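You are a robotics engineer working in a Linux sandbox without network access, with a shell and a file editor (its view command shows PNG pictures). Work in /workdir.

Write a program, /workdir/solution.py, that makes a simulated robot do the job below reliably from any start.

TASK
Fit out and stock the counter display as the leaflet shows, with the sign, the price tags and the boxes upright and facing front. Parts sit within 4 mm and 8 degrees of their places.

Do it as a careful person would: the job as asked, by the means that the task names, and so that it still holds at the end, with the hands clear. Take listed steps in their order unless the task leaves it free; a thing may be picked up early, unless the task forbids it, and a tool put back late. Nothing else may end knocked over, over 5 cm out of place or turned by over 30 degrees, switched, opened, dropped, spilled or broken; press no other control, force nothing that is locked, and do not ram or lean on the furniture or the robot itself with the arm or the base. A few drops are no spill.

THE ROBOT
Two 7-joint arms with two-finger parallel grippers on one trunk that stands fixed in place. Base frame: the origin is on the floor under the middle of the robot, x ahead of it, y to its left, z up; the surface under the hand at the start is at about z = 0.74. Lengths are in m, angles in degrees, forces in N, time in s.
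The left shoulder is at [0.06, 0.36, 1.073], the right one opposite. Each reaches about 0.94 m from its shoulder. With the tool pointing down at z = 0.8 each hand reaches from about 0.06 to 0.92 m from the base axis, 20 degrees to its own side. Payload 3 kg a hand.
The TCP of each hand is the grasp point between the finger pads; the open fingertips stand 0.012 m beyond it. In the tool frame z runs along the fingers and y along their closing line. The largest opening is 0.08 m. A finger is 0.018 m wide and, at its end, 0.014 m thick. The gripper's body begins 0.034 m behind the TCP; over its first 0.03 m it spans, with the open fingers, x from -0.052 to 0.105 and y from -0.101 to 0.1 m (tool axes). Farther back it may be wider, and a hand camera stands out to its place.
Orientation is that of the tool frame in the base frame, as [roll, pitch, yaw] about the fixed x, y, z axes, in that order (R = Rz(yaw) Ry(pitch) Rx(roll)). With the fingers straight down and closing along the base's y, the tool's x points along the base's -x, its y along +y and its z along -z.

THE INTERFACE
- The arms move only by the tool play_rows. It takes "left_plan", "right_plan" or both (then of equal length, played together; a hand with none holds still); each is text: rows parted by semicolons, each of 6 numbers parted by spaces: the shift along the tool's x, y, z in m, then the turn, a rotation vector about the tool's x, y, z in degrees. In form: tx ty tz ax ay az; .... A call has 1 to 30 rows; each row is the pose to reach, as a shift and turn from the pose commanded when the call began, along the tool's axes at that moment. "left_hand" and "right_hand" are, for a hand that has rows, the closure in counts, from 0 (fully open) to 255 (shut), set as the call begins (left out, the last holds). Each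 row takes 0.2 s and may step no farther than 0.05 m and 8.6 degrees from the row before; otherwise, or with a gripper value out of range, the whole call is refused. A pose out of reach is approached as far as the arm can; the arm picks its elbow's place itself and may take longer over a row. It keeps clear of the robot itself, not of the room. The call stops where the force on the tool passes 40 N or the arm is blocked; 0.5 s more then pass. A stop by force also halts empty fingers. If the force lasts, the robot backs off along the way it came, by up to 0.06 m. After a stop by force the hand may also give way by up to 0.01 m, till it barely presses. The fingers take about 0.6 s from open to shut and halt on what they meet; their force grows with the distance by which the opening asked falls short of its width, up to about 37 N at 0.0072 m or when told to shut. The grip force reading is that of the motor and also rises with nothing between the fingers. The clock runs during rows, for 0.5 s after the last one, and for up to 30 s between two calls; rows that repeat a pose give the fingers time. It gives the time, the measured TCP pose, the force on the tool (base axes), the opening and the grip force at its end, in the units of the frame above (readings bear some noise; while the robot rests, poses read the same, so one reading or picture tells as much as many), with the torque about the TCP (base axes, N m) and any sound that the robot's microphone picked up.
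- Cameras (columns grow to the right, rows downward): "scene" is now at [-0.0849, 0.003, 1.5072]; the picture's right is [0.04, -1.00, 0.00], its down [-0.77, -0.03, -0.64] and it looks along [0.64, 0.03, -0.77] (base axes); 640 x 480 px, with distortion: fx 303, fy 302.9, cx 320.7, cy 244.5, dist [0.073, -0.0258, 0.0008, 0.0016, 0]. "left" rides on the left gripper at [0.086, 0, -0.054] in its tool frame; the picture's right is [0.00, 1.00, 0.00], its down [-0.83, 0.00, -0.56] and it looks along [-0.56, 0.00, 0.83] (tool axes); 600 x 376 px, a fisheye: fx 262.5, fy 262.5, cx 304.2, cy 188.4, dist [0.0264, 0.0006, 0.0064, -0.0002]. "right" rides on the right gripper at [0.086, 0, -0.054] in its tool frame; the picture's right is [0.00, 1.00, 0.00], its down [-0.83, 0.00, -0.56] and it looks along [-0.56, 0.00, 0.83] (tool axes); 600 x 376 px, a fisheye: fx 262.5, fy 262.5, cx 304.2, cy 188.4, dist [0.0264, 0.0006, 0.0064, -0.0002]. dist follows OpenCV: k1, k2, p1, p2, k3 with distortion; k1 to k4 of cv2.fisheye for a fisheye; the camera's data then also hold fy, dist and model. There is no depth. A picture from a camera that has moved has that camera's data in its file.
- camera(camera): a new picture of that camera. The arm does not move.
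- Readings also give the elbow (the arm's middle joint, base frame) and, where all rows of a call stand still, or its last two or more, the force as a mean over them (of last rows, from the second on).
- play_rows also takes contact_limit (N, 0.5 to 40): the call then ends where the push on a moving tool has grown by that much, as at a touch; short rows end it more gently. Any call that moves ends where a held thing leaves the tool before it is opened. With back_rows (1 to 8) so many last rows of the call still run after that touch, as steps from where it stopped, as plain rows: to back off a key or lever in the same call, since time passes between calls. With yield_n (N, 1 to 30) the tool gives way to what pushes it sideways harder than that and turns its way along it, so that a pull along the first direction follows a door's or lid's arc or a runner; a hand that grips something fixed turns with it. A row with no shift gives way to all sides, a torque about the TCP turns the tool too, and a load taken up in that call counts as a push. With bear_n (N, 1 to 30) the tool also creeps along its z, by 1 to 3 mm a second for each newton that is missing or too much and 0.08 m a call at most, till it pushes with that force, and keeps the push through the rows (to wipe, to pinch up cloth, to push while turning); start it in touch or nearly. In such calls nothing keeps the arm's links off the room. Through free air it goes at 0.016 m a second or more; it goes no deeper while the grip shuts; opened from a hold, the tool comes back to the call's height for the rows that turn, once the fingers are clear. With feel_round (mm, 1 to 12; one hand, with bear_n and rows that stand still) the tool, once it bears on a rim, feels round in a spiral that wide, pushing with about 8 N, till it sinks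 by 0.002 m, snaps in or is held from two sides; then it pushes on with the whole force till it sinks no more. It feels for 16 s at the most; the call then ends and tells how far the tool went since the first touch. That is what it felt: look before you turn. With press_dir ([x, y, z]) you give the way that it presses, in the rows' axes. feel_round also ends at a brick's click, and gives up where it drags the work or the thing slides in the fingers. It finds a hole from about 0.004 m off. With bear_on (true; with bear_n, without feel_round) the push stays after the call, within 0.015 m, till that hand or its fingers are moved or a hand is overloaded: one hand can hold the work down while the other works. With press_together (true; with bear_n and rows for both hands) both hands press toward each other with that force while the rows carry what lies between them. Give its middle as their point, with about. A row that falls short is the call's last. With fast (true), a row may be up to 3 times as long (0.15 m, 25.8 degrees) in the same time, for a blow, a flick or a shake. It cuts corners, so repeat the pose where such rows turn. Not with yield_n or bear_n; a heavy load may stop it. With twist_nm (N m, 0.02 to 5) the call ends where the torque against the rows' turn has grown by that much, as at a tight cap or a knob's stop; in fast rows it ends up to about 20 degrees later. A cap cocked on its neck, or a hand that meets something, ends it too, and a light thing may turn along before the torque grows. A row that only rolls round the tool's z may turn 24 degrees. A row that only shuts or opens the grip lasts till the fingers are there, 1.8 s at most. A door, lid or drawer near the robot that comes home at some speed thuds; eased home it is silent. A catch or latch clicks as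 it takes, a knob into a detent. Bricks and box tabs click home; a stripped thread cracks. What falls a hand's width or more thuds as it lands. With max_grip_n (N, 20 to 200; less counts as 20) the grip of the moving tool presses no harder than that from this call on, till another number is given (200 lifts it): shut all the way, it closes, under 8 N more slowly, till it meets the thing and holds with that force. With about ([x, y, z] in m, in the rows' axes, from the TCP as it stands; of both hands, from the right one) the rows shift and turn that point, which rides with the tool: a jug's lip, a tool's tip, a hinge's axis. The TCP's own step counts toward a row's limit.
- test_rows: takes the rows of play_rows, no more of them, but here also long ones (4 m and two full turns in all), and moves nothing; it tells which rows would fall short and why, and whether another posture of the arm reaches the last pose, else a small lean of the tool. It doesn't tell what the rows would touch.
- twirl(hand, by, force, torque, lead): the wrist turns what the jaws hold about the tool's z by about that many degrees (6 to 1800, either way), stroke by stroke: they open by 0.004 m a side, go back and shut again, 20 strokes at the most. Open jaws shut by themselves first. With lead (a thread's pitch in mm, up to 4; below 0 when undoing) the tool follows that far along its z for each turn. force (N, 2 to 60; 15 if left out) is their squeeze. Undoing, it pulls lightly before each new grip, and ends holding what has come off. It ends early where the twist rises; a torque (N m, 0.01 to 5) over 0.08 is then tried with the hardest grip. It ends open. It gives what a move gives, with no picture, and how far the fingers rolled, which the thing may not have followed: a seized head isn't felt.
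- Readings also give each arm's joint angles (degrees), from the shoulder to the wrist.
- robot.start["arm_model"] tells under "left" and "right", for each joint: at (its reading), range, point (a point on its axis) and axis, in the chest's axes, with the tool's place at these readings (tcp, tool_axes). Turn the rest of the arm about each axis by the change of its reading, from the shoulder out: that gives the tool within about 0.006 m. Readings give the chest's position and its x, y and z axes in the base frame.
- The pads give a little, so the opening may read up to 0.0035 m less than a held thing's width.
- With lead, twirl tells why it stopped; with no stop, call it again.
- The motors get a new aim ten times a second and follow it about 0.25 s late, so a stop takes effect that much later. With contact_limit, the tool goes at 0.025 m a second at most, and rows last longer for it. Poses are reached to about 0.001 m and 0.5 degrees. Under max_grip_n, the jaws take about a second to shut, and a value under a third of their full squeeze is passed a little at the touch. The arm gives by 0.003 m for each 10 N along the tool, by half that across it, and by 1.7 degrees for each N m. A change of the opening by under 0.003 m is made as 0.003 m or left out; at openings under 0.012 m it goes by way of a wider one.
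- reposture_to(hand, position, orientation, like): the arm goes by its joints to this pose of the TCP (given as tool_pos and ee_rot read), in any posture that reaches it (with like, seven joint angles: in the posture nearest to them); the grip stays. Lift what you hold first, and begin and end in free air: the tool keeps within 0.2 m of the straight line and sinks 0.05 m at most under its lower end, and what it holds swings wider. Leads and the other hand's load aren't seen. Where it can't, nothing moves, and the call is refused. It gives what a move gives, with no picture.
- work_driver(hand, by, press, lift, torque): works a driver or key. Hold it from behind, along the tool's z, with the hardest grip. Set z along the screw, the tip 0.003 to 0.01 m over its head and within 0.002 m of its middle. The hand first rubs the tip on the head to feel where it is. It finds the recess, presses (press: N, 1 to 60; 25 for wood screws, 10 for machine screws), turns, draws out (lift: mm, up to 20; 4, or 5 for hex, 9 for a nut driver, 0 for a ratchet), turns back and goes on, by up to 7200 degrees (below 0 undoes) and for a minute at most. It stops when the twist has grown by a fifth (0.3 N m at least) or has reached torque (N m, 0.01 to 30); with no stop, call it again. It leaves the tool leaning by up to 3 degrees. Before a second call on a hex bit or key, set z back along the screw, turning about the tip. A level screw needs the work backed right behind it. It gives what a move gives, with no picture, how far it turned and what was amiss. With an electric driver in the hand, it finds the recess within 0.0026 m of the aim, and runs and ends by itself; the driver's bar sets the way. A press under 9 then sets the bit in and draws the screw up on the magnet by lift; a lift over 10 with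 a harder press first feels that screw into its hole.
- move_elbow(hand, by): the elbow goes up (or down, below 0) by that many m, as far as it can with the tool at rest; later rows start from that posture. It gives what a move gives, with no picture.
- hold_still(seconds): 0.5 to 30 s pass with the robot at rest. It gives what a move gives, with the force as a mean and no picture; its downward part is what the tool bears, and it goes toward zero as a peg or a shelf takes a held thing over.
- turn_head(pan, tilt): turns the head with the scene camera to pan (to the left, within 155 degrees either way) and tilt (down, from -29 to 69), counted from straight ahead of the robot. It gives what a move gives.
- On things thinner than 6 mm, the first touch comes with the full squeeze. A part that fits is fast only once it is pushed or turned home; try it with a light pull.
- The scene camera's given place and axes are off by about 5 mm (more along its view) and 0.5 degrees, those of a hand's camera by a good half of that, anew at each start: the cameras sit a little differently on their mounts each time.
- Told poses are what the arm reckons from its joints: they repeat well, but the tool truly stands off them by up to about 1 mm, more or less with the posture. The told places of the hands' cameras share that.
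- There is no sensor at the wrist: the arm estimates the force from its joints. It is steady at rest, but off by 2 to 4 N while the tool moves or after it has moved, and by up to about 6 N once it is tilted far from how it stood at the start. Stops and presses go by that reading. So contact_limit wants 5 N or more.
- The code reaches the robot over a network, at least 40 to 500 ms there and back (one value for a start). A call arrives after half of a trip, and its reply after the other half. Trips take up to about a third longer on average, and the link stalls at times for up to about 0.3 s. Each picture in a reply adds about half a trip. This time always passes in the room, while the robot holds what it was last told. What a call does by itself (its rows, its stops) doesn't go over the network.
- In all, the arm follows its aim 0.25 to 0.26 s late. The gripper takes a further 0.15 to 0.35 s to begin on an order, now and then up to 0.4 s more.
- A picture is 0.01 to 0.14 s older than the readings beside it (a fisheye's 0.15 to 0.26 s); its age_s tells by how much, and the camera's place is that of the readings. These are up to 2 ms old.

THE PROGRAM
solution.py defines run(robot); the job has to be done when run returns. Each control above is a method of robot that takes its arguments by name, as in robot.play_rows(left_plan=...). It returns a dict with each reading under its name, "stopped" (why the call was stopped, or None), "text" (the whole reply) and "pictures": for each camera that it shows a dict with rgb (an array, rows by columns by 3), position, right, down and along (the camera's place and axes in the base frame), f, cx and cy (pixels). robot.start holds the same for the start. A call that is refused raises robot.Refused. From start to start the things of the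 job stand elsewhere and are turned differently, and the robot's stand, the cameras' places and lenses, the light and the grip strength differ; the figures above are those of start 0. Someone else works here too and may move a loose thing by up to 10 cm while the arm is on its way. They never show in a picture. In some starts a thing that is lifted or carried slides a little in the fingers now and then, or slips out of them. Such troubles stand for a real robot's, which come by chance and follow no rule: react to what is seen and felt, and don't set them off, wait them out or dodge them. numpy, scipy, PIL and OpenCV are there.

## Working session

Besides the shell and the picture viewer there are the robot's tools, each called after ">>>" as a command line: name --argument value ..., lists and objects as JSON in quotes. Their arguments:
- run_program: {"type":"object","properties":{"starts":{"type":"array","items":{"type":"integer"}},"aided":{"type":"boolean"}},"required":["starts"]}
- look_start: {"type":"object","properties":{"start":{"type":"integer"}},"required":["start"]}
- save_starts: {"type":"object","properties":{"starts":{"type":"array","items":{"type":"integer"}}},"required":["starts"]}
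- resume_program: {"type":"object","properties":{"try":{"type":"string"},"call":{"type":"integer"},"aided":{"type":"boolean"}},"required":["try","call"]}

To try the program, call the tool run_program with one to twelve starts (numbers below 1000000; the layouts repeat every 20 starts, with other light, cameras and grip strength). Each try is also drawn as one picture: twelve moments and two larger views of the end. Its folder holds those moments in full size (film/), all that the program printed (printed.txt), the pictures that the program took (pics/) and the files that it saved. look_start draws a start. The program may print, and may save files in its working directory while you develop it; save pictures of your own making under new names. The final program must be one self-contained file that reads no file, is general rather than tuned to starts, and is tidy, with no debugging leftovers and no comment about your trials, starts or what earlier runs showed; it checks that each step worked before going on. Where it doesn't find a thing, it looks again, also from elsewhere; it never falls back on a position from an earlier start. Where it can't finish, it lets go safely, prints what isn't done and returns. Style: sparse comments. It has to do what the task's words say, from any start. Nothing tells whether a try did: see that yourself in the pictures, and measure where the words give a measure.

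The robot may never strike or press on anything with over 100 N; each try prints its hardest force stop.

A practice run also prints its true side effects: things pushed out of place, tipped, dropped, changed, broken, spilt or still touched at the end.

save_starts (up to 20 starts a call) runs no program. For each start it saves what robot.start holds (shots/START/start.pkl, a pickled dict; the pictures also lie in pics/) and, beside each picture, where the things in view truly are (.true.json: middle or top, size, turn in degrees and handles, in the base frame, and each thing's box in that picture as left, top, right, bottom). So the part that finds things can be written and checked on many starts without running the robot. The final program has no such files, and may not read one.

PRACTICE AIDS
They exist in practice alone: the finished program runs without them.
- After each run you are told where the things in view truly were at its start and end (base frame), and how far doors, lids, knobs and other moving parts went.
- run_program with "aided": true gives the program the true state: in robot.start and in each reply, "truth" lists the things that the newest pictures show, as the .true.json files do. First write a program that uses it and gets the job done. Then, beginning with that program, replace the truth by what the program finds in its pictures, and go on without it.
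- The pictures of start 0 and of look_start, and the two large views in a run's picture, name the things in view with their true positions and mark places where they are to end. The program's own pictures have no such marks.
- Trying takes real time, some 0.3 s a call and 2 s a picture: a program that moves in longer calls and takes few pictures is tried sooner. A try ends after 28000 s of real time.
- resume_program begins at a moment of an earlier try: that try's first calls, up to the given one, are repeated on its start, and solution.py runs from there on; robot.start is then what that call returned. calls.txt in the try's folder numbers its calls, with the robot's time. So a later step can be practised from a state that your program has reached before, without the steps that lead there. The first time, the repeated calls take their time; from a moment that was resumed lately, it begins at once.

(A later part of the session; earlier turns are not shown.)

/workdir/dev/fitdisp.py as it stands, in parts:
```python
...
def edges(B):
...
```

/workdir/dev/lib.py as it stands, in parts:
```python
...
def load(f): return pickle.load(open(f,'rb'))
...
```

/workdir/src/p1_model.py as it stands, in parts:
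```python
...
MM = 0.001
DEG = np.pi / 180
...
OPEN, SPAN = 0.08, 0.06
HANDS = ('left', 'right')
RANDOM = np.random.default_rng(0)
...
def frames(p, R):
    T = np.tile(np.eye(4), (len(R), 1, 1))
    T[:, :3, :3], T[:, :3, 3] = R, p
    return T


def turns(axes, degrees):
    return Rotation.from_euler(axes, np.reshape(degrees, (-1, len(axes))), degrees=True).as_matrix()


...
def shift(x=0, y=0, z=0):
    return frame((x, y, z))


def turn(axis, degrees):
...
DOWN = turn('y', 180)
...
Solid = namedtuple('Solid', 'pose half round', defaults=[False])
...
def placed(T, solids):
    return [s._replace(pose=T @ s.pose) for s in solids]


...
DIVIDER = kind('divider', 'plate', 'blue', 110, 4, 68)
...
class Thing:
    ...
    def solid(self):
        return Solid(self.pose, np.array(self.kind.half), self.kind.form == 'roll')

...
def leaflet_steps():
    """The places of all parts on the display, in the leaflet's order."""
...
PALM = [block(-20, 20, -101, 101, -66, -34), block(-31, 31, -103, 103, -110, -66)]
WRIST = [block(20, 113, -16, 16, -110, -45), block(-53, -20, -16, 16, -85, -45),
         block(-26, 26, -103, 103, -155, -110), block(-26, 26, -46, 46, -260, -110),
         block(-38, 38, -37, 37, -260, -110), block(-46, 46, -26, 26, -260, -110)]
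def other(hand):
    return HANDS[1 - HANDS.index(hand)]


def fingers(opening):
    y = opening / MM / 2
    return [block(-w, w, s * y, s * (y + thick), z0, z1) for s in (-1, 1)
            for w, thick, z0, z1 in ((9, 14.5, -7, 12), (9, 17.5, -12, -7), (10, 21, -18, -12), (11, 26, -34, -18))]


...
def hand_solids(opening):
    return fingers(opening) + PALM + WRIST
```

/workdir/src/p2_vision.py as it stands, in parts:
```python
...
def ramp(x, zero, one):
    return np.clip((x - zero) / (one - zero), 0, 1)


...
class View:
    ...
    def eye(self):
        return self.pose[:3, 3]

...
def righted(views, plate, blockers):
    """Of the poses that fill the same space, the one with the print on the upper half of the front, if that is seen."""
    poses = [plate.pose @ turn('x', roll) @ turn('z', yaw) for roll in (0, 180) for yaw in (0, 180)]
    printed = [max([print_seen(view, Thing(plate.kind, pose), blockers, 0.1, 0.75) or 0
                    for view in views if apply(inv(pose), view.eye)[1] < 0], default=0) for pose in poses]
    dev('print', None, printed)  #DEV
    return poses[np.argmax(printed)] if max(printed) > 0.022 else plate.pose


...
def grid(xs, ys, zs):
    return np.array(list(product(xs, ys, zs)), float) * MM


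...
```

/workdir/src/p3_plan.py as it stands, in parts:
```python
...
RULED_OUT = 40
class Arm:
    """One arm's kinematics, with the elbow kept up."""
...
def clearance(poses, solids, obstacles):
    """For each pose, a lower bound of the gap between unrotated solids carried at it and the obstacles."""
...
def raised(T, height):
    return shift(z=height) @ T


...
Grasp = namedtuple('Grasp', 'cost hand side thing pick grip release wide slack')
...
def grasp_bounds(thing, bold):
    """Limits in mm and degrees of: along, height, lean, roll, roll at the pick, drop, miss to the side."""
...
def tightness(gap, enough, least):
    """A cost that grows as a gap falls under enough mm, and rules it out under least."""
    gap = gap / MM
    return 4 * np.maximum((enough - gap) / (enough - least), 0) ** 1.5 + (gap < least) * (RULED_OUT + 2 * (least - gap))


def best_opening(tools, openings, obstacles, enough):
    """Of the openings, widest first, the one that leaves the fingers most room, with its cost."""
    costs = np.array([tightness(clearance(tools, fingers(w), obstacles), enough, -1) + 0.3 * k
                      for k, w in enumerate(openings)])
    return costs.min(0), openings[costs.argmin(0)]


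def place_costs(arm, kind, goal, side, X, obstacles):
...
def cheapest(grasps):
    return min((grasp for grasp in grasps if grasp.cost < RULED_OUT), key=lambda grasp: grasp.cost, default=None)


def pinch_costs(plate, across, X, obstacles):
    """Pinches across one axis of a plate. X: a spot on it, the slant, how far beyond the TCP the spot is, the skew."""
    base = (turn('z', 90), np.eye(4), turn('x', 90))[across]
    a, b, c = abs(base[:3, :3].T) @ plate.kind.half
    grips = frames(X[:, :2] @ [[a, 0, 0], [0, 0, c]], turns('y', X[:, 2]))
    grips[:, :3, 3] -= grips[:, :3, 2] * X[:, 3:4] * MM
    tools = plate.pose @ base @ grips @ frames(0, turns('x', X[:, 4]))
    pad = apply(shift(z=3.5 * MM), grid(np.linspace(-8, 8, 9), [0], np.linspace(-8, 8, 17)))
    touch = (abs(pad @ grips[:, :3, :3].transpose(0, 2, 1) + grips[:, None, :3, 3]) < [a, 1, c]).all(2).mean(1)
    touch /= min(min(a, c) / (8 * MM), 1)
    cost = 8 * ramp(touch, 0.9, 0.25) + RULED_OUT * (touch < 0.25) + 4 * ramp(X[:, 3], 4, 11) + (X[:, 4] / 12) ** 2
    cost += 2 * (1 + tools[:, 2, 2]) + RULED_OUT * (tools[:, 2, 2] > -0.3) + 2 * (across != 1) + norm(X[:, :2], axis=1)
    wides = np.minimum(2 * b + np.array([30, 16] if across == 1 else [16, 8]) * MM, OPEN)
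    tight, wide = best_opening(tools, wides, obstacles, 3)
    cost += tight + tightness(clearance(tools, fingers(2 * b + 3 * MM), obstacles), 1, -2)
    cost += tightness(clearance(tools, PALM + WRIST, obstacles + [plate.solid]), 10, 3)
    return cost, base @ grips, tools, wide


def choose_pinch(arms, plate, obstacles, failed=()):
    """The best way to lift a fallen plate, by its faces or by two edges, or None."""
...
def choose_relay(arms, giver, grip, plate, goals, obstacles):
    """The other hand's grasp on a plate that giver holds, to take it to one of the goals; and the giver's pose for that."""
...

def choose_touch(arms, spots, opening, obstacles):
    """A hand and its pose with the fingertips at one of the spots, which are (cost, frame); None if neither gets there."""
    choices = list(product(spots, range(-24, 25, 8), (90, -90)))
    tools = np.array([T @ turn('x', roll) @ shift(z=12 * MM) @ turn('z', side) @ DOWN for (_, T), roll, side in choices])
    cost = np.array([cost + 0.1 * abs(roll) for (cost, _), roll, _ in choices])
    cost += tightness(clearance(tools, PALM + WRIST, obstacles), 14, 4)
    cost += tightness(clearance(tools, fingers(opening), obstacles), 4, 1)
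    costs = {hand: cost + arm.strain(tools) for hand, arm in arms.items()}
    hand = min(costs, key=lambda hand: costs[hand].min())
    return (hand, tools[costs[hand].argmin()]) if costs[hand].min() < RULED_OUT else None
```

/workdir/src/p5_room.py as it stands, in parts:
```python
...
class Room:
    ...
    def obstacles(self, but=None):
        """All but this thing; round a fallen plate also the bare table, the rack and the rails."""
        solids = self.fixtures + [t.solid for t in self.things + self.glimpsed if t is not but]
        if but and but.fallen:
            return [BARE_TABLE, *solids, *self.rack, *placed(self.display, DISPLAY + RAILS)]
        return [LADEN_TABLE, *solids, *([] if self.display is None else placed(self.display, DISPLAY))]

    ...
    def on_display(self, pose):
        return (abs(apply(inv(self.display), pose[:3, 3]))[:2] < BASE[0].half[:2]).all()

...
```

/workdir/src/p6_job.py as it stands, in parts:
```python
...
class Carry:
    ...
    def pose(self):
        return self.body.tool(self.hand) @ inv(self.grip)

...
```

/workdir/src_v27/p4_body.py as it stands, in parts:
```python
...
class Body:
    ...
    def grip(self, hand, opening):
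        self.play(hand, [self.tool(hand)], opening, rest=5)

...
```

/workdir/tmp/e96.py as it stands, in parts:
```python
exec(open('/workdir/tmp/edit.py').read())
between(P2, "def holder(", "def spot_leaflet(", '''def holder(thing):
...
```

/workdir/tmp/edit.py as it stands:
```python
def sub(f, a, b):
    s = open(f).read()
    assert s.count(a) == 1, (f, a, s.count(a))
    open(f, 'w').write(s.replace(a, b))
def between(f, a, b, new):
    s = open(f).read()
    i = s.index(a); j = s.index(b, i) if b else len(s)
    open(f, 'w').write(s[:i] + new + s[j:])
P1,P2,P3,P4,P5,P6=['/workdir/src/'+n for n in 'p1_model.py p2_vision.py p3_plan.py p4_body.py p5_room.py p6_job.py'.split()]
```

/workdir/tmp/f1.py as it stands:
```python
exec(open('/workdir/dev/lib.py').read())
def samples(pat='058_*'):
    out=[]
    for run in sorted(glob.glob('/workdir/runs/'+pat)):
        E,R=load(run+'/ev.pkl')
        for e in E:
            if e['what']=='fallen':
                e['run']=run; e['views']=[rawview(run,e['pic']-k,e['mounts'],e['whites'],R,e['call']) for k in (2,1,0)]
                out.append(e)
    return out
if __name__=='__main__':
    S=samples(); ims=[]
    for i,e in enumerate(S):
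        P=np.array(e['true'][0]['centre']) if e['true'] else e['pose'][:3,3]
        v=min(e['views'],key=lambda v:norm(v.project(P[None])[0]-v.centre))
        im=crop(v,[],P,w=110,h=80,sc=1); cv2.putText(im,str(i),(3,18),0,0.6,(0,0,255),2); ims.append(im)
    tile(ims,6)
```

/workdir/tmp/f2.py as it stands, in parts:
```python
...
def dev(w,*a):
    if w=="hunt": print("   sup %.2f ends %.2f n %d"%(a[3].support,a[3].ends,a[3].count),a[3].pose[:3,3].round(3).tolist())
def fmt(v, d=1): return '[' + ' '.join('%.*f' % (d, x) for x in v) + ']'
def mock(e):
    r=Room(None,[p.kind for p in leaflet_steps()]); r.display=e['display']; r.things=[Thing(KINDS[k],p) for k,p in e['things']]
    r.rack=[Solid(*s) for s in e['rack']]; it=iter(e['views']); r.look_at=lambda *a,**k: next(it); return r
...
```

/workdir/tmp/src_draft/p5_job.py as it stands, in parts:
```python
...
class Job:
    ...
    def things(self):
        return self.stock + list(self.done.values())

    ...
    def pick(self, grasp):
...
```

```bash
cd /workdir; cat > tmp/e97.py <<'EOF'
exec(open('/workdir/tmp/edit.py').read())
sub(P2,"    dev('print', None, printed)  #DEV\n","")
EOF
python3 tmp/e97.py
cat > tmp/g1.py <<'EOF'
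import sys; args=sys.argv[1:]; sys.argv=['x']
exec(open('/workdir/tmp/f2.py').read())
S=samples(); F=load('/workdir/tmp/f4.pkl')
st=load(glob.glob('/workdir/shots/0/start.pkl')[0]); arms={h:Arm(st,h) for h in HANDS}
steps=leaflet_steps()
def setup(i):
    e=S[i]; pose,fallen,rack=F[i]
    r=mock(e); r.rack=[Solid(*s) for s in rack]; th=Thing(KINDS[e['kind']],pose); th.fallen=True; r.things.append(th)
    place=[p for p in steps if p.name==e['place']][0]
    return e,r,th,r.display@place.pose
if __name__=='x' and 'lib' not in args:
  for i in F:
    if args and str(i) not in args: continue
    if not F[i][1]: continue
    e,r,th,goal=setup(i); t0=time.time()
    g=choose_pinch(arms,th,r.obstacles(th)); t1=time.time()
    print(i,e['kind'],'pos',fmt(th.pose[:3,3],3),'ny',fmt(th.pose[:3,1],2),'disp' if r.on_display(th.pose) else '',end=' ')
    if not g: print('NO PINCH %.1fs'%(t1-t0)); continue
    print(g.hand,'ax',g.side,'c%.1f'%g.cost,'tcp',fmt(g.pick[:3,3]/MM,0),'z',fmt(g.pick[:3,2],2),'w%.0f'%(g.wide/MM),'%.1fs'%(t1-t0))
    for flip in ([np.eye(4),turn('y',180)] if th.kind!=DIVIDER else [np.eye(4)]):
        t1=time.time(); h,pose=choose_relay(arms,g.hand,flip@g.grip,th,[goal],r.obstacles(th))
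        print('      relay',h and ('c%.1f'%h.cost,fmt(h.grip[:3,3]/MM,0),fmt(h.grip[:3,2],2),'giver z',fmt(pose[:3,2],2),'taker z',fmt((pose@h.pick)[:3,2],2)),'%.1fs'%(time.time()-t1))
EOF
python3 tmp/g1.py
```

```text
1 divider pos [0.697 0.049 0.860] ny [1.00 0.03 0.01] disp left ax 1 c0.2 tcp [1 0 10] z [-0.02 0.03 -1.00] w34 1.5s
      relay ('c5.2', '[-40 0 13]', '[-0.02 0.00 -1.00]', 'giver z', '[0.00 -0.87 -0.50]', 'taker z', '[-0.02 0.85 0.53]') 2.3s
4 divider pos [0.679 0.024 0.860] ny [0.08 1.00 -0.01] disp left ax 1 c0.3 tcp [6 0 11] z [0.00 -0.01 -1.00] w34 1.5s
      relay ('c4.4', '[-32 0 15]', '[0.04 0.00 -1.00]', 'giver z', '[0.00 -0.64 -0.77]', 'taker z', '[0.00 0.67 0.74]') 2.4s
5 divider pos [0.541 0.071 0.781] ny [0.01 0.12 0.99] disp left ax 2 c4.2 tcp [-41 7 0] z [0.04 -1.00 0.03] w80 1.6s
      relay ('c2.4', '[39 0 15]', '[0.01 0.00 -1.00]', 'giver z', '[-0.50 -0.75 -0.43]', 'taker z', '[0.01 0.50 -0.87]') 2.4s
6 yellow tag pos [0.423 -0.040 0.755] ny [0.47 -0.04 -0.88]  left ax 0 c2.1 tcp [0 -1 3] z [-0.02 0.83 -0.56] w80 2.4s
      relay None 1.2s
      relay ('c8.6', '[24 0 19]', '[-0.50 0.00 -0.86]', 'giver z', '[-0.50 -0.85 -0.15]', 'taker z', '[0.11 0.64 -0.76]') 1.2s
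7 green tag pos [0.542 -0.030 0.775] ny [0.26 -0.01 0.96] disp left ax 0 c5.0 tcp [0 8 22] z [-0.01 -0.99 -0.14] w80 2.4s
      relay None 1.2s
      relay ('c1.5', '[-5 0 12]', '[-0.01 0.00 -1.00]', 'giver z', '[-0.50 -0.75 -0.43]', 'taker z', '[0.06 0.60 -0.79]') 1.2s
8 red tag pos [0.420 0.093 0.743] ny [0.03 -0.01 -1.00]  left ax 0 c6.7 tcp [-0 -11 10] z [-0.00 1.00 -0.03] w80 2.2s
      relay None 1.2s
      relay ('c7.5', '[-23 0 15]', '[0.56 0.00 -0.83]', 'giver z', '[-0.50 -0.75 -0.43]', 'taker z', '[-0.27 0.63 -0.73]') 1.2s
11 green tag pos [0.561 -0.028 0.778] ny [0.04 0.00 -1.00] disp NO PINCH 2.5s
18 yellow tag pos [0.596 0.143 0.777] ny [-0.01 0.01 -1.00] disp left ax 0 c7.3 tcp [-0 -9 -3] z [0.15 0.98 0.15] w80 2.4s
      relay ('c8.7', '[22 0 20]', '[-0.57 0.00 -0.82]', 'giver z', '[-0.00 -0.87 -0.50]', 'taker z', '[0.09 0.60 -0.79]') 1.3s
      relay None 1.3s
20 divider pos [0.497 0.132 0.809] ny [-0.50 0.87 0.00] disp left ax 1 c0.5 tcp [23 -0 10] z [0.00 -0.01 -1.00] w34 2.0s
      relay ('c4.2', '[-15 0 16]', '[-0.03 0.00 -1.00]', 'giver z', '[0.00 -0.64 -0.77]', 'taker z', '[0.00 0.62 0.78]') 2.4s
21 white tag pos [0.438 0.290 0.760] ny [0.24 0.00 -0.97]  right ax 0 c2.0 tcp [0 0 0] z [-0.02 0.93 -0.37] w80 2.1s
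      relay None 1.2s
      relay ('c8.9', '[20 0 15]', '[-0.56 0.00 -0.83]', 'giver z', '[-0.50 0.75 -0.43]', 'taker z', '[0.28 -0.64 -0.72]') 1.3s
22 red tag pos [0.467 0.043 0.794] ny [1.00 -0.04 -0.00] disp left ax 1 c0.1 tcp [-2 -0 6] z [-0.01 -0.01 -1.00] w33 2.0s
      relay None 1.2s
      relay ('c8.4', '[-25 0 14]', '[-0.08 0.00 -1.00]', 'giver z', '[0.00 -0.87 -0.50]', 'taker z', '[0.04 0.90 0.44]') 1.3s
23 divider pos [0.692 0.072 0.776] ny [0.02 0.02 1.00] disp right ax 2 c6.8 tcp [47 10 0] z [-0.01 -0.99 -0.16] w80 1.7s
      relay ('c3.4', '[-12 0 23]', '[0.30 0.00 -0.95]', 'giver z', '[-0.00 0.64 -0.77]', 'taker z', '[-0.46 -0.68 -0.57]') 2.4s
24 yellow tag pos [0.627 0.156 0.830] ny [0.01 -0.12 -0.99] disp left ax 0 c4.3 tcp [-0 -7 -20] z [-0.01 0.99 0.11] w80 2.3s
      relay ('c7.9', '[-25 0 15]', '[0.49 0.00 -0.87]', 'giver z', '[-0.50 -0.75 -0.43]', 'taker z', '[-0.17 0.66 -0.73]') 1.2s
      relay None 1.2s
26 divider pos [0.771 0.182 0.842] ny [0.09 -0.01 1.00] disp left ax 2 c3.4 tcp [-28 6 0] z [0.03 -1.00 0.07] w80 1.5s
      relay None 2.3s
28 yellow tag pos [0.570 0.103 0.781] ny [0.09 0.54 -0.83] disp left ax 0 c2.5 tcp [-0 -3 12] z [-0.02 0.97 -0.22] w80 2.2s
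      relay None 1.2s
      relay ('c2.1', '[-2 0 13]', '[-0.01 0.00 -1.00]', 'giver z', '[-0.50 -0.75 -0.43]', 'taker z', '[0.12 0.65 -0.75]') 1.2s
30 red tag pos [0.815 -0.051 0.784] ny [0.14 0.99 -0.01] disp NO PINCH 1.7s
```

```bash
cd /workdir; cat > tmp/e98.py <<'EOF'
exec(open('/workdir/tmp/edit.py').read())
between(P3,"def pinch_costs(","def choose_touch(",'''def pinch_costs(plate, across, side, X, obstacles):
    """Pinches across one axis of a plate. X: a spot on it, the slant, how far beyond the TCP the spot is, the skew."""
    base = (turn('z', 90), np.eye(4), turn('x', 90))[across]
    a, b, c = abs(base[:3, :3].T) @ plate.kind.half
    grips = frames(X[:, :2] @ [[a, 0, 0], [0, 0, c]], turns('y', X[:, 2])) @ turn('z', side)
    grips[:, :3, 3] -= grips[:, :3, 2] * X[:, 3:4] * MM
    picks = base @ grips @ frames(0, turns('x', X[:, 4]))
    tools, pad = plate.pose @ picks, grid(np.linspace(-8, 8, 9), [0], np.linspace(-4.5, 11.5, 17))
    touch = (abs(pad @ grips[:, :3, :3].transpose(0, 2, 1) + grips[:, None, :3, 3]) < [a, 1, c]).all(2).mean(1)
    touch /= min(min(a, c) / (8 * MM), 1)
    cost = 8 * ramp(touch, 0.9, 0.25) + RULED_OUT * (touch < 0.25) + 4 * ramp(X[:, 3], 4, 11) + (X[:, 4] / 12) ** 2
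    cost += 2 * (1 + tools[:, 2, 2]) + RULED_OUT * (tools[:, 2, 2] > -0.3)
    if across != 1:  # what sticks out on the side without the camera is left for the other hand
        cost += 2 + abs(inv(picks)[:, 0, 3] + 0.5 * max(a, c)) / (8 * MM)
    wides = np.minimum(2 * b + np.array([30, 16] if across == 1 else [16, 8]) * MM, OPEN)
    tight, wide = best_opening(tools, wides, obstacles, 3)
    cost += tight + tightness(clearance(tools, fingers(2 * b + 3 * MM), obstacles), 1, -2)
    cost += tightness(clearance(tools, PALM + WRIST, obstacles + [plate.solid]), 10, 3)
    return cost, picks, base @ grips, wide


def search_pinches(arms, plate, obstacles, failed):
    """Yields ways to lift a fallen plate, by its faces or by two edges."""
    obstacles = [s for s in obstacles if clearance(plate.pose[None], [plate.solid._replace(pose=np.eye(4))], [s]) < 0.1]
    for across, side in product(np.flatnonzero(2 * np.array(plate.kind.half) < OPEN - 5 * MM), (0, 180)):
        high = np.array([1, 1, 180, 11, 30 if across == 1 else 12])
        low = -high * [1, 1, 1, 0, 1]
        X = RANDOM.uniform(low, high, (3000, 5))
        for size in (0.1, 0.05, 0.03):
            X = X[np.argsort(pinch_costs(plate, across, side, X, obstacles)[0])[:60]]
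            X = np.r_[X, (np.repeat(X, 15, 0) + RANDOM.normal(size=(15 * len(X), 5)) * size * high).clip(low, high)]
        cost, picks, grips, wide = pinch_costs(plate, across, side, X, obstacles)
        tools = plate.pose @ picks
        for hand, arm in arms.items():
            total = cost + np.maximum(arm.strain(tools), arm.strain(raised(tools, 40 * MM)))
            k, again = total.argmin(), 3 * failed.count((hand, across))
            yield Grasp(total[k] + again, hand, across, plate, picks[k], grips[k], None, wide[k], wide[k])


def meeting_poses(hand):
    """Poses in which a hand holds something out to the other one."""
    s = 1 if hand == 'left' else -1
    angles = np.array(list(product(range(0, 360, 15), (-30, 0, 30), range(0, 81, 20)))) * [1, 1, -s]
    return frames((0.45, s * 0.11, 1.12), turns('zyx', angles)) @ DOWN


def search_relays(arms, giver, grip, plate, goals, obstacles):
    """Yields grasps that take a plate from the giver's grip to one of the goals: its own, or the other hand's.

    For the other hand, pick holds the poses of both tools as they meet."""
    taker, kind, poses = other(giver), plate.kind, meeting_poses(giver)
    strain = arms[giver].strain(poses) + tightness(clearance(poses, hand_solids(OPEN), obstacles), 40, 15)
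    poses, strain = poses[strain < RULED_OUT], strain[strain < RULED_OUT]
    width, wide = 2 * abs(grip[:3, 1]) @ kind.half, 2 * kind.half[1] + 20 * MM
    for goal, side, roll in product(goals, (0, 180), (0, 180) if kind == DIVIDER else (0,)):
        held, detour = turn('x', roll) @ grip, 4 * (goal is not goals[0])
        if held[1, 1] * np.cos(side * DEG) > 0.95:
            X = np.array([[*held[::2, 3] / MM, np.arctan2(*-held[:3:2, 2]) / DEG, 0, 0, 0, 0]])
            cost, _, _, slack = place_costs(arms[giver], kind, goal, side, X, obstacles)
            yield Grasp(cost[0] + detour, giver, side, plate, None, held, goal, wide, slack[0])
        holding = placed(held, hand_solids(width) + fingers(min(width + 16 * MM, OPEN)))
        X = RANDOM.uniform(*grasp_bounds(plate, False).T, (600, 7))
        cost, grips, _, slack = place_costs(arms[taker], kind, goal, side, X, obstacles)
        gap = np.min([clearance(grips @ shift(z=-back * MM), hand_solids(wide), holding) for back in (0, 30)], 0)
        cost += tightness(gap, 18, 6) + detour + 4
        for k in np.argsort(cost)[:3]:
            tools = poses @ inv(held) @ grips[k]
            wrists = ((poses - tools) @ [0, 0, -0.207, 1])[:, 1] * np.sign(poses[0, 1, 3])
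            total = cost[k] + strain + arms[taker].strain(tools) + tightness(wrists, 330, 200)
            total += tightness(clearance(tools, hand_solids(wide), obstacles), 40, 15) + 4 * ramp(tools[:, 2, 2], -0.2, 0.5)
            j = total.argmin()
            yield Grasp(total[j], taker, side, plate, (poses[j], tools[j]), grips[k], goal, wide, slack[k])


def choose_pinch(arms, plate, goals, obstacles, failed):
    """The best pinch on a fallen plate from which it can go on to one of the goals, or None."""
    found = []
    for pinch in sorted(search_pinches(arms, plate, obstacles, failed), key=lambda pinch: pinch.cost):
        if pinch.cost < min([RULED_OUT] + [grasp.cost - 3 for grasp in found]):
            relays = search_relays(arms, pinch.hand, pinch.grip, plate, goals, obstacles)
            found.append(pinch._replace(cost=pinch.cost + min(relay.cost for relay in relays)))
    return cheapest(found)


''')
EOF
python3 tmp/e98.py
python3 - <<'EOF'
s=open('/workdir/tmp/g1.py').read()
i=s.index("    g=choose_pinch")
s=s[:i]+'''    g=choose_pinch(arms,th,[goal],r.obstacles(th),[]); t1=time.time()
    print(i,e['kind'],'pos',fmt(th.pose[:3,3],3),'ny',fmt(th.pose[:3,1],2),'disp' if r.on_display(th.pose) else '',end=' ')
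    if not g: print('NO PINCH %.1fs'%(t1-t0), fmt(sorted(p.cost for p in search_pinches(arms,th,r.obstacles(th),[]))[:4])); continue
    print(g.hand,'ax',g.side,'c%.1f'%g.cost,'tcp',fmt(g.pick[:3,3]/MM,0),'z',fmt(g.pick[:3,2],2),'w%.0f'%(g.wide/MM),'%.1fs'%(t1-t0))
    h=cheapest(search_relays(arms,g.hand,g.grip,th,[goal],r.obstacles(th)))
    print('      relay',h and ('c%.1f'%h.cost,fmt(h.grip[:3,3]/MM,0),fmt(h.grip[:3,2],2),h.pick and [fmt(T[:3,2],2) for T in h.pick]))
'''
open('/workdir/tmp/g1.py','w').write(s)
EOF
python3 tmp/g1.py
```

```text
1 divider pos [0.697 0.049 0.860] ny [1.00 0.03 0.01] disp right ax 1 c3.3 tcp [20 0 15] z [0.00 -0.00 -1.00] w34 9.1s
      relay ('c3.3', '[20 0 15]', '[0.00 0.00 -1.00]', None)
4 divider pos [0.679 0.024 0.860] ny [0.08 1.00 -0.01] disp left ax 1 c2.2 tcp [28 0 29] z [-0.00 0.00 -1.00] w34 6.4s
      relay ('c2.2', '[28 0 29]', '[-0.00 0.00 -1.00]', None)
5 divider pos [0.541 0.071 0.781] ny [0.01 0.12 0.99] disp right ax 2 c11.0 tcp [-35 7 -0] z [-0.00 -1.00 0.03] w80 14.7s
      relay ('c7.1', '[43 0 22]', '[-0.07 0.00 -1.00]', ['[-0.50 0.56 -0.66]', '[0.38 -0.55 -0.75]'])
6 yellow tag pos [0.423 -0.040 0.755] ny [0.47 -0.04 -0.88]  NO PINCH 12.4s [2.2 2.2 3.6 3.6]
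7 green tag pos [0.542 -0.030 0.775] ny [0.26 -0.01 0.96] disp NO PINCH 11.9s [4.8 4.8 6.9 6.9]
8 red tag pos [0.420 0.093 0.743] ny [0.03 -0.01 -1.00]  left ax 0 c15.4 tcp [-0 -11 -10] z [-0.00 1.00 -0.02] w80 11.0s
      relay ('c8.6', '[-6 0 21]', '[0.04 0.00 -1.00]', ['[-0.50 -0.75 -0.43]', '[-0.26 0.59 -0.76]'])
11 green tag pos [0.561 -0.028 0.778] ny [0.04 0.00 -1.00] disp NO PINCH 6.2s [121.2 121.7 187.9 245.9]
18 yellow tag pos [0.596 0.143 0.777] ny [-0.01 0.01 -1.00] disp right ax 0 c15.3 tcp [-0 -10 -5] z [0.15 0.98 0.12] w80 10.8s
      relay ('c7.9', '[1 0 21]', '[0.03 0.00 -1.00]', ['[-0.50 0.75 -0.43]', '[-0.13 -0.67 -0.73]'])
20 divider pos [0.497 0.132 0.809] ny [-0.50 0.87 0.00] disp left ax 1 c4.5 tcp [31 0 22] z [0.00 0.00 -1.00] w34 13.5s
      relay ('c4.5', '[31 0 22]', '[0.00 0.00 -1.00]', None)
21 white tag pos [0.438 0.290 0.760] ny [0.24 0.00 -0.97]  NO PINCH 10.1s [2.2 2.5 3.0 3.1]
22 red tag pos [0.467 0.043 0.794] ny [1.00 -0.04 -0.00] disp left ax 1 c0.7 tcp [9 0 13] z [-0.01 -0.00 -1.00] w33 6.0s
      relay ('c0.7', '[9 0 13]', '[-0.01 0.00 -1.00]', None)
23 divider pos [0.692 0.072 0.776] ny [0.02 0.02 1.00] disp right ax 2 c15.5 tcp [42 10 -0] z [0.00 -0.98 -0.18] w80 10.0s
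      relay ('c7.6', '[-15 0 24]', '[0.32 0.00 -0.95]', ['[-0.50 0.56 -0.66]', '[0.17 -0.69 -0.71]'])
24 yellow tag pos [0.627 0.156 0.830] ny [0.01 -0.12 -0.99] disp right ax 0 c9.8 tcp [-0 -8 -16] z [-0.01 0.99 0.13] w80 11.6s
      relay ('c5.8', '[9 0 13]', '[-0.02 0.00 -1.00]', ['[-0.50 0.75 -0.43]', '[0.05 -0.60 -0.80]'])
26 divider pos [0.771 0.182 0.842] ny [0.09 -0.01 1.00] disp left ax 2 c11.9 tcp [30 7 -0] z [0.11 -0.99 0.06] w80 7.6s
      relay ('c8.4', '[-41 0 17]', '[0.37 0.00 -0.93]', ['[-0.50 -0.56 -0.66]', '[0.10 0.69 -0.72]'])
28 yellow tag pos [0.570 0.103 0.781] ny [0.09 0.54 -0.83] disp NO PINCH 9.1s [2.4 3.1 4.0 8.2]
30 red tag pos [0.815 -0.051 0.784] ny [0.14 0.99 -0.01] disp right ax 1 c3.6 tcp [-29 0 16] z [0.38 0.02 -0.92] w33 6.4s
      relay ('c3.6', '[-29 0 16]', '[0.38 0.00 -0.92]', None)
```

```bash
cd /workdir; cat > tmp/e99.py <<'EOF'
exec(open('/workdir/tmp/edit.py').read())
sub(P3,'''    if across != 1:  # what sticks out on the side without the camera is left for the other hand
        cost += 2 + abs(inv(picks)[:, 0, 3] + 0.5 * max(a, c)) / (8 * MM)
''','''    if across != 1:  # the top or an end should stick out for the other hand, away from the camera and the palm
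        free = inv(picks) @ np.c_[np.array([[1, 0, 0], [-1, 0, 0]] if across else [[0, 0, 1]]) * plate.kind.half, [1] * (1 + across // 2)].T
        cost += 2 + (np.maximum(free[:, 0] / MM + 1.6 * max(a * across / 2, c) / MM, 0) / 8 + 8 * ramp(free[:, 2] / MM, 14, -10)).min(1)
''')
EOF
python3 tmp/e99.py; python3 tmp/g1.py 5 6 7 8 18 21 23 24 26 28
```

```text
5 divider pos [0.541 0.071 0.781] ny [0.01 0.12 0.99] disp left ax 2 c10.1 tcp [-37 8 -0] z [0.08 -1.00 0.02] w80 13.6s
      relay ('c6.4', '[43 0 13]', '[-0.01 0.00 -1.00]', ['[-0.00 -0.64 -0.77]', '[-0.49 0.67 -0.56]'])
6 yellow tag pos [0.423 -0.040 0.755] ny [0.47 -0.04 -0.88]  NO PINCH 10.4s [11.4 11.4 13.4 13.4]
7 green tag pos [0.542 -0.030 0.775] ny [0.26 -0.01 0.96] disp NO PINCH 9.9s [13.0 13.0 13.1 13.1]
8 red tag pos [0.420 0.093 0.743] ny [0.03 -0.01 -1.00]  right ax 0 c15.5 tcp [-0 -11 -12] z [-0.00 1.00 0.03] w80 7.4s
      relay ('c7.0', '[5 0 21]', '[-0.04 0.00 -1.00]', ['[-0.50 0.75 -0.43]', '[-0.25 -0.63 -0.74]'])
18 yellow tag pos [0.596 0.143 0.777] ny [-0.01 0.01 -1.00] disp right ax 0 c16.4 tcp [-0 -10 -4] z [0.14 0.98 0.12] w80 7.9s
      relay ('c8.4', '[16 0 20]', '[-0.07 0.00 -1.00]', ['[-0.50 0.75 -0.43]', '[-0.00 -0.62 -0.79]'])
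21 white tag pos [0.438 0.290 0.760] ny [0.24 0.00 -0.97]  right ax 0 c21.4 tcp [-0 -5 1] z [-0.08 1.00 0.05] w80 10.1s
      relay ('c12.6', '[23 0 20]', '[-0.41 0.00 -0.91]', ['[-0.50 0.75 -0.43]', '[-0.12 -0.60 -0.79]'])
23 divider pos [0.692 0.072 0.776] ny [0.02 0.02 1.00] disp right ax 2 c13.2 tcp [45 10 -0] z [-0.05 -0.98 -0.17] w80 6.3s
      relay ('c7.3', '[-12 0 21]', '[0.33 0.00 -0.94]', ['[-0.50 0.75 -0.43]', '[-0.06 -0.54 -0.84]'])
24 yellow tag pos [0.627 0.156 0.830] ny [0.01 -0.12 -0.99] disp right ax 0 c8.8 tcp [-0 -7 -20] z [-0.01 0.99 0.14] w80 8.6s
      relay ('c5.3', '[5 0 10]', '[0.01 0.00 -1.00]', ['[-0.50 0.75 -0.43]', '[0.08 -0.60 -0.80]'])
26 divider pos [0.771 0.182 0.842] ny [0.09 -0.01 1.00] disp left ax 2 c12.0 tcp [35 8 -0] z [-0.08 -1.00 0.05] w80 7.8s
      relay ('c8.0', '[-43 0 17]', '[0.43 0.00 -0.90]', ['[-0.50 -0.56 -0.66]', '[0.30 0.64 -0.71]'])
28 yellow tag pos [0.570 0.103 0.781] ny [0.09 0.54 -0.83] disp right ax 0 c20.7 tcp [-0 -10 -8] z [-0.05 1.00 -0.08] w80 8.4s
      relay ('c11.7', '[23 0 21]', '[-0.31 0.00 -0.95]', ['[-0.00 0.64 -0.77]', '[0.45 -0.63 -0.63]'])
```

```bash
cd /workdir; cat > tmp/e100.py <<'EOF'
exec(open('/workdir/tmp/edit.py').read())
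between(P3,"    if across != 1:  # the top or an end","    wides = np.minimum(",'''    if across != 1:  # a free edge should stick out for the other hand, away from the camera and the palm
        free = (np.outer((1, -1), (a, 0, c)) - grips[:, None, :3, 3]) @ grips[:, :3, :3] / MM
        cost += 2 + (np.maximum(free[..., 0] + 1.6 * max(a, c) / MM, 0) / 8 + 8 * ramp(free[..., 2], 14, -10)).min(1)
''')
between(P3,"def search_relays(","def choose_pinch(",'''# The hand that has a plate next and its grip; the plate's goal; the giver's pose if it changes hands for that.
Relay = namedtuple('Relay', 'cost hand grip goal meeting')


def search_relays(arms, giver, grip, plate, goals, obstacles):
    """Yields next steps for a held plate: straight to one of the goals, or into the other hand."""
    taker, kind, poses = other(giver), plate.kind, meeting_poses(giver)
    strain = arms[giver].strain(poses) + tightness(clearance(poses, hand_solids(OPEN), obstacles), 40, 15)
    poses, strain = poses[strain < RULED_OUT], strain[strain < RULED_OUT]
    width, wide = 2 * abs(grip[:3, 1]) @ kind.half, 2 * kind.half[1] + 20 * MM
    for goal, side, roll in product(goals, (0, 180), (0, 180)):
        held, detour, inverted = turn('x', roll) @ grip, 6 * (goal is not goals[0]), bool(roll) and kind != DIVIDER
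        if held[1, 1] * np.cos(side * DEG) > 0.95 and not inverted:
            X = np.array([[*held[::2, 3] / MM, np.arctan2(*-held[:3:2, 2]) / DEG, 0, 0, 0, 0]])
            yield Relay(place_costs(arms[giver], kind, goal, side, X, obstacles)[0][0] + detour, giver, held, goal, None)
        holding = placed(held, hand_solids(width) + fingers(min(width + 16 * MM, OPEN)))
        X = RANDOM.uniform(*grasp_bounds(plate, False).T, (600, 7))
        cost, grips, _, _ = place_costs(arms[taker], kind, goal, side, X, obstacles)
        if inverted:  # held by its foot, it has to change hands once more
            cost = 12 + norm(X[:, :3] / [20, 20, 30], axis=1)
        gap = np.min([clearance(grips @ shift(z=-back * MM), hand_solids(wide), holding) for back in (0, 30)], 0)
        cost += tightness(gap, 18, 6) + detour + 6
        for k in np.argsort(cost)[:3]:
            tools = poses @ inv(held) @ grips[k]
            wrists = ((poses - tools) @ [0, 0, -0.207, 1])[:, 1] * np.sign(poses[0, 1, 3])
            total = cost[k] + strain + arms[taker].strain(tools) + tightness(wrists, 330, 200)
            total += tightness(clearance(tools, hand_solids(wide), obstacles), 40, 15) + 4 * ramp(tools[:, 2, 2], -0.2, 0.5)
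            yield Relay(total.min(), taker, turn('x', roll) @ grips[k], goal, poses[total.argmin()])


''')
sub(P3,"        if pinch.cost < min([RULED_OUT] + [grasp.cost - 3 for grasp in found]):","        if pinch.cost < min([RULED_OUT] + [grasp.cost - 3 for grasp in found]):")
EOF
python3 tmp/e100.py
python3 - <<'EOF'
s=open('/workdir/tmp/g1.py').read()
i=s.index("    h=cheapest(search")
s=s[:i]+'''    hand,grip=g.hand,g.grip
    for k in range(4):
        h=cheapest(search_relays(arms,hand,grip,th,[goal],r.obstacles(th)))
        print('      relay',h and (h.hand,'c%.1f'%h.cost,fmt(h.grip[:3,3]/MM,0),fmt(h.grip[:3,2],2),h.meeting is not None and [fmt(T[:3,2],2) for T in (h.meeting,h.meeting@inv(grip)@h.grip)]))
        if not h or h.meeting is None: break
        hand,grip=h.hand,h.grip
'''
open('/workdir/tmp/g1.py','w').write(s)
EOF
python3 tmp/g1.py 5 6 7 8 21 26 28
```

```text
5 divider pos [0.541 0.071 0.781] ny [0.01 0.12 0.99] disp left ax 2 c12.0 tcp [-39 7 -0] z [0.12 -0.99 0.04] w80 12.3s
      relay ('right', 'c8.3', '[43 -0 -13]', '[-0.01 0.00 1.00]', ['[-0.00 -0.64 -0.77]', '[-0.49 0.67 -0.56]'])
      relay ('right', 'c1.4', '[43 0 13]', '[-0.01 -0.00 -1.00]', False)
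6 yellow tag pos [0.423 -0.040 0.755] ny [0.47 -0.04 -0.88]  right ax 0 c22.2 tcp [-0 -5 15] z [0.01 0.94 -0.33] w80 13.6s
      relay ('left', 'c19.4', '[-1 -0 -8]', '[0.06 0.00 1.00]', ['[-0.50 0.75 -0.43]', '[0.33 -0.63 -0.71]'])
      relay ('right', 'c15.3', '[-25 0 20]', '[-0.39 0.00 -0.92]', ['[-0.00 -0.98 -0.17]', '[-0.09 0.98 -0.15]'])
      relay ('right', 'c3.6', '[-25 0 20]', '[-0.39 0.00 -0.92]', False)
7 green tag pos [0.542 -0.030 0.775] ny [0.26 -0.01 0.96] disp left ax 0 c22.8 tcp [0 8 23] z [0.00 -0.99 -0.16] w80 14.0s
      relay ('right', 'c19.2', '[-2 -0 -7]', '[-0.00 0.00 1.00]', ['[-0.50 -0.75 -0.43]', '[0.08 0.62 -0.78]'])
      relay ('left', 'c14.9', '[24 0 16]', '[0.27 0.00 -0.96]', ['[-0.00 0.98 -0.17]', '[-0.07 -0.99 -0.09]'])
      relay ('left', 'c2.6', '[24 0 16]', '[0.27 0.00 -0.96]', False)
8 red tag pos [0.420 0.093 0.743] ny [0.03 -0.01 -1.00]  left ax 0 c17.1 tcp [-0 -11 -15] z [-0.00 1.00 -0.03] w80 13.5s
      relay ('right', 'c9.6', '[-7 0 19]', '[0.06 0.00 -1.00]', ['[0.00 -0.64 -0.77]', '[-0.06 0.75 -0.66]'])
      relay ('right', 'c1.4', '[-7 0 19]', '[0.06 0.00 -1.00]', False)
21 white tag pos [0.438 0.290 0.760] ny [0.24 0.00 -0.97]  right ax 0 c22.4 tcp [-0 -4 15] z [-0.03 0.95 -0.30] w80 13.5s
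      relay ('left', 'c19.7', '[-3 -0 -10]', '[0.05 0.00 1.00]', ['[-0.50 0.75 -0.43]', '[0.32 -0.61 -0.73]'])
      relay ('right', 'c15.2', '[24 0 14]', '[0.24 0.00 -0.97]', ['[0.00 -0.98 -0.17]', '[-0.07 0.99 -0.11]'])
      relay ('right', 'c3.0', '[24 0 14]', '[0.24 0.00 -0.97]', False)
26 divider pos [0.771 0.182 0.842] ny [0.09 -0.01 1.00] disp left ax 2 c14.3 tcp [38 7 -0] z [-0.09 -1.00 0.04] w80 7.5s
      relay ('right', 'c10.1', '[-36 -0 -17]', '[0.43 0.00 0.90]', ['[-0.50 -0.56 -0.66]', '[0.31 0.64 -0.71]'])
      relay ('right', 'c3.6', '[-36 0 17]', '[0.43 -0.00 -0.90]', False)
28 yellow tag pos [0.570 0.103 0.781] ny [0.09 0.54 -0.83] disp left ax 0 c22.4 tcp [-0 -5 15] z [-0.01 0.97 -0.24] w80 11.1s
      relay ('right', 'c19.6', '[-0 -0 -12]', '[0.05 0.00 1.00]', ['[-0.50 -0.75 -0.43]', '[0.16 0.65 -0.75]'])
      relay ('left', 'c15.5', '[-25 0 14]', '[-0.26 0.00 -0.97]', ['[-0.00 0.98 -0.17]', '[-0.06 -1.00 -0.04]'])
      relay ('left', 'c2.4', '[-25 0 14]', '[-0.26 0.00 -0.97]', False)
```

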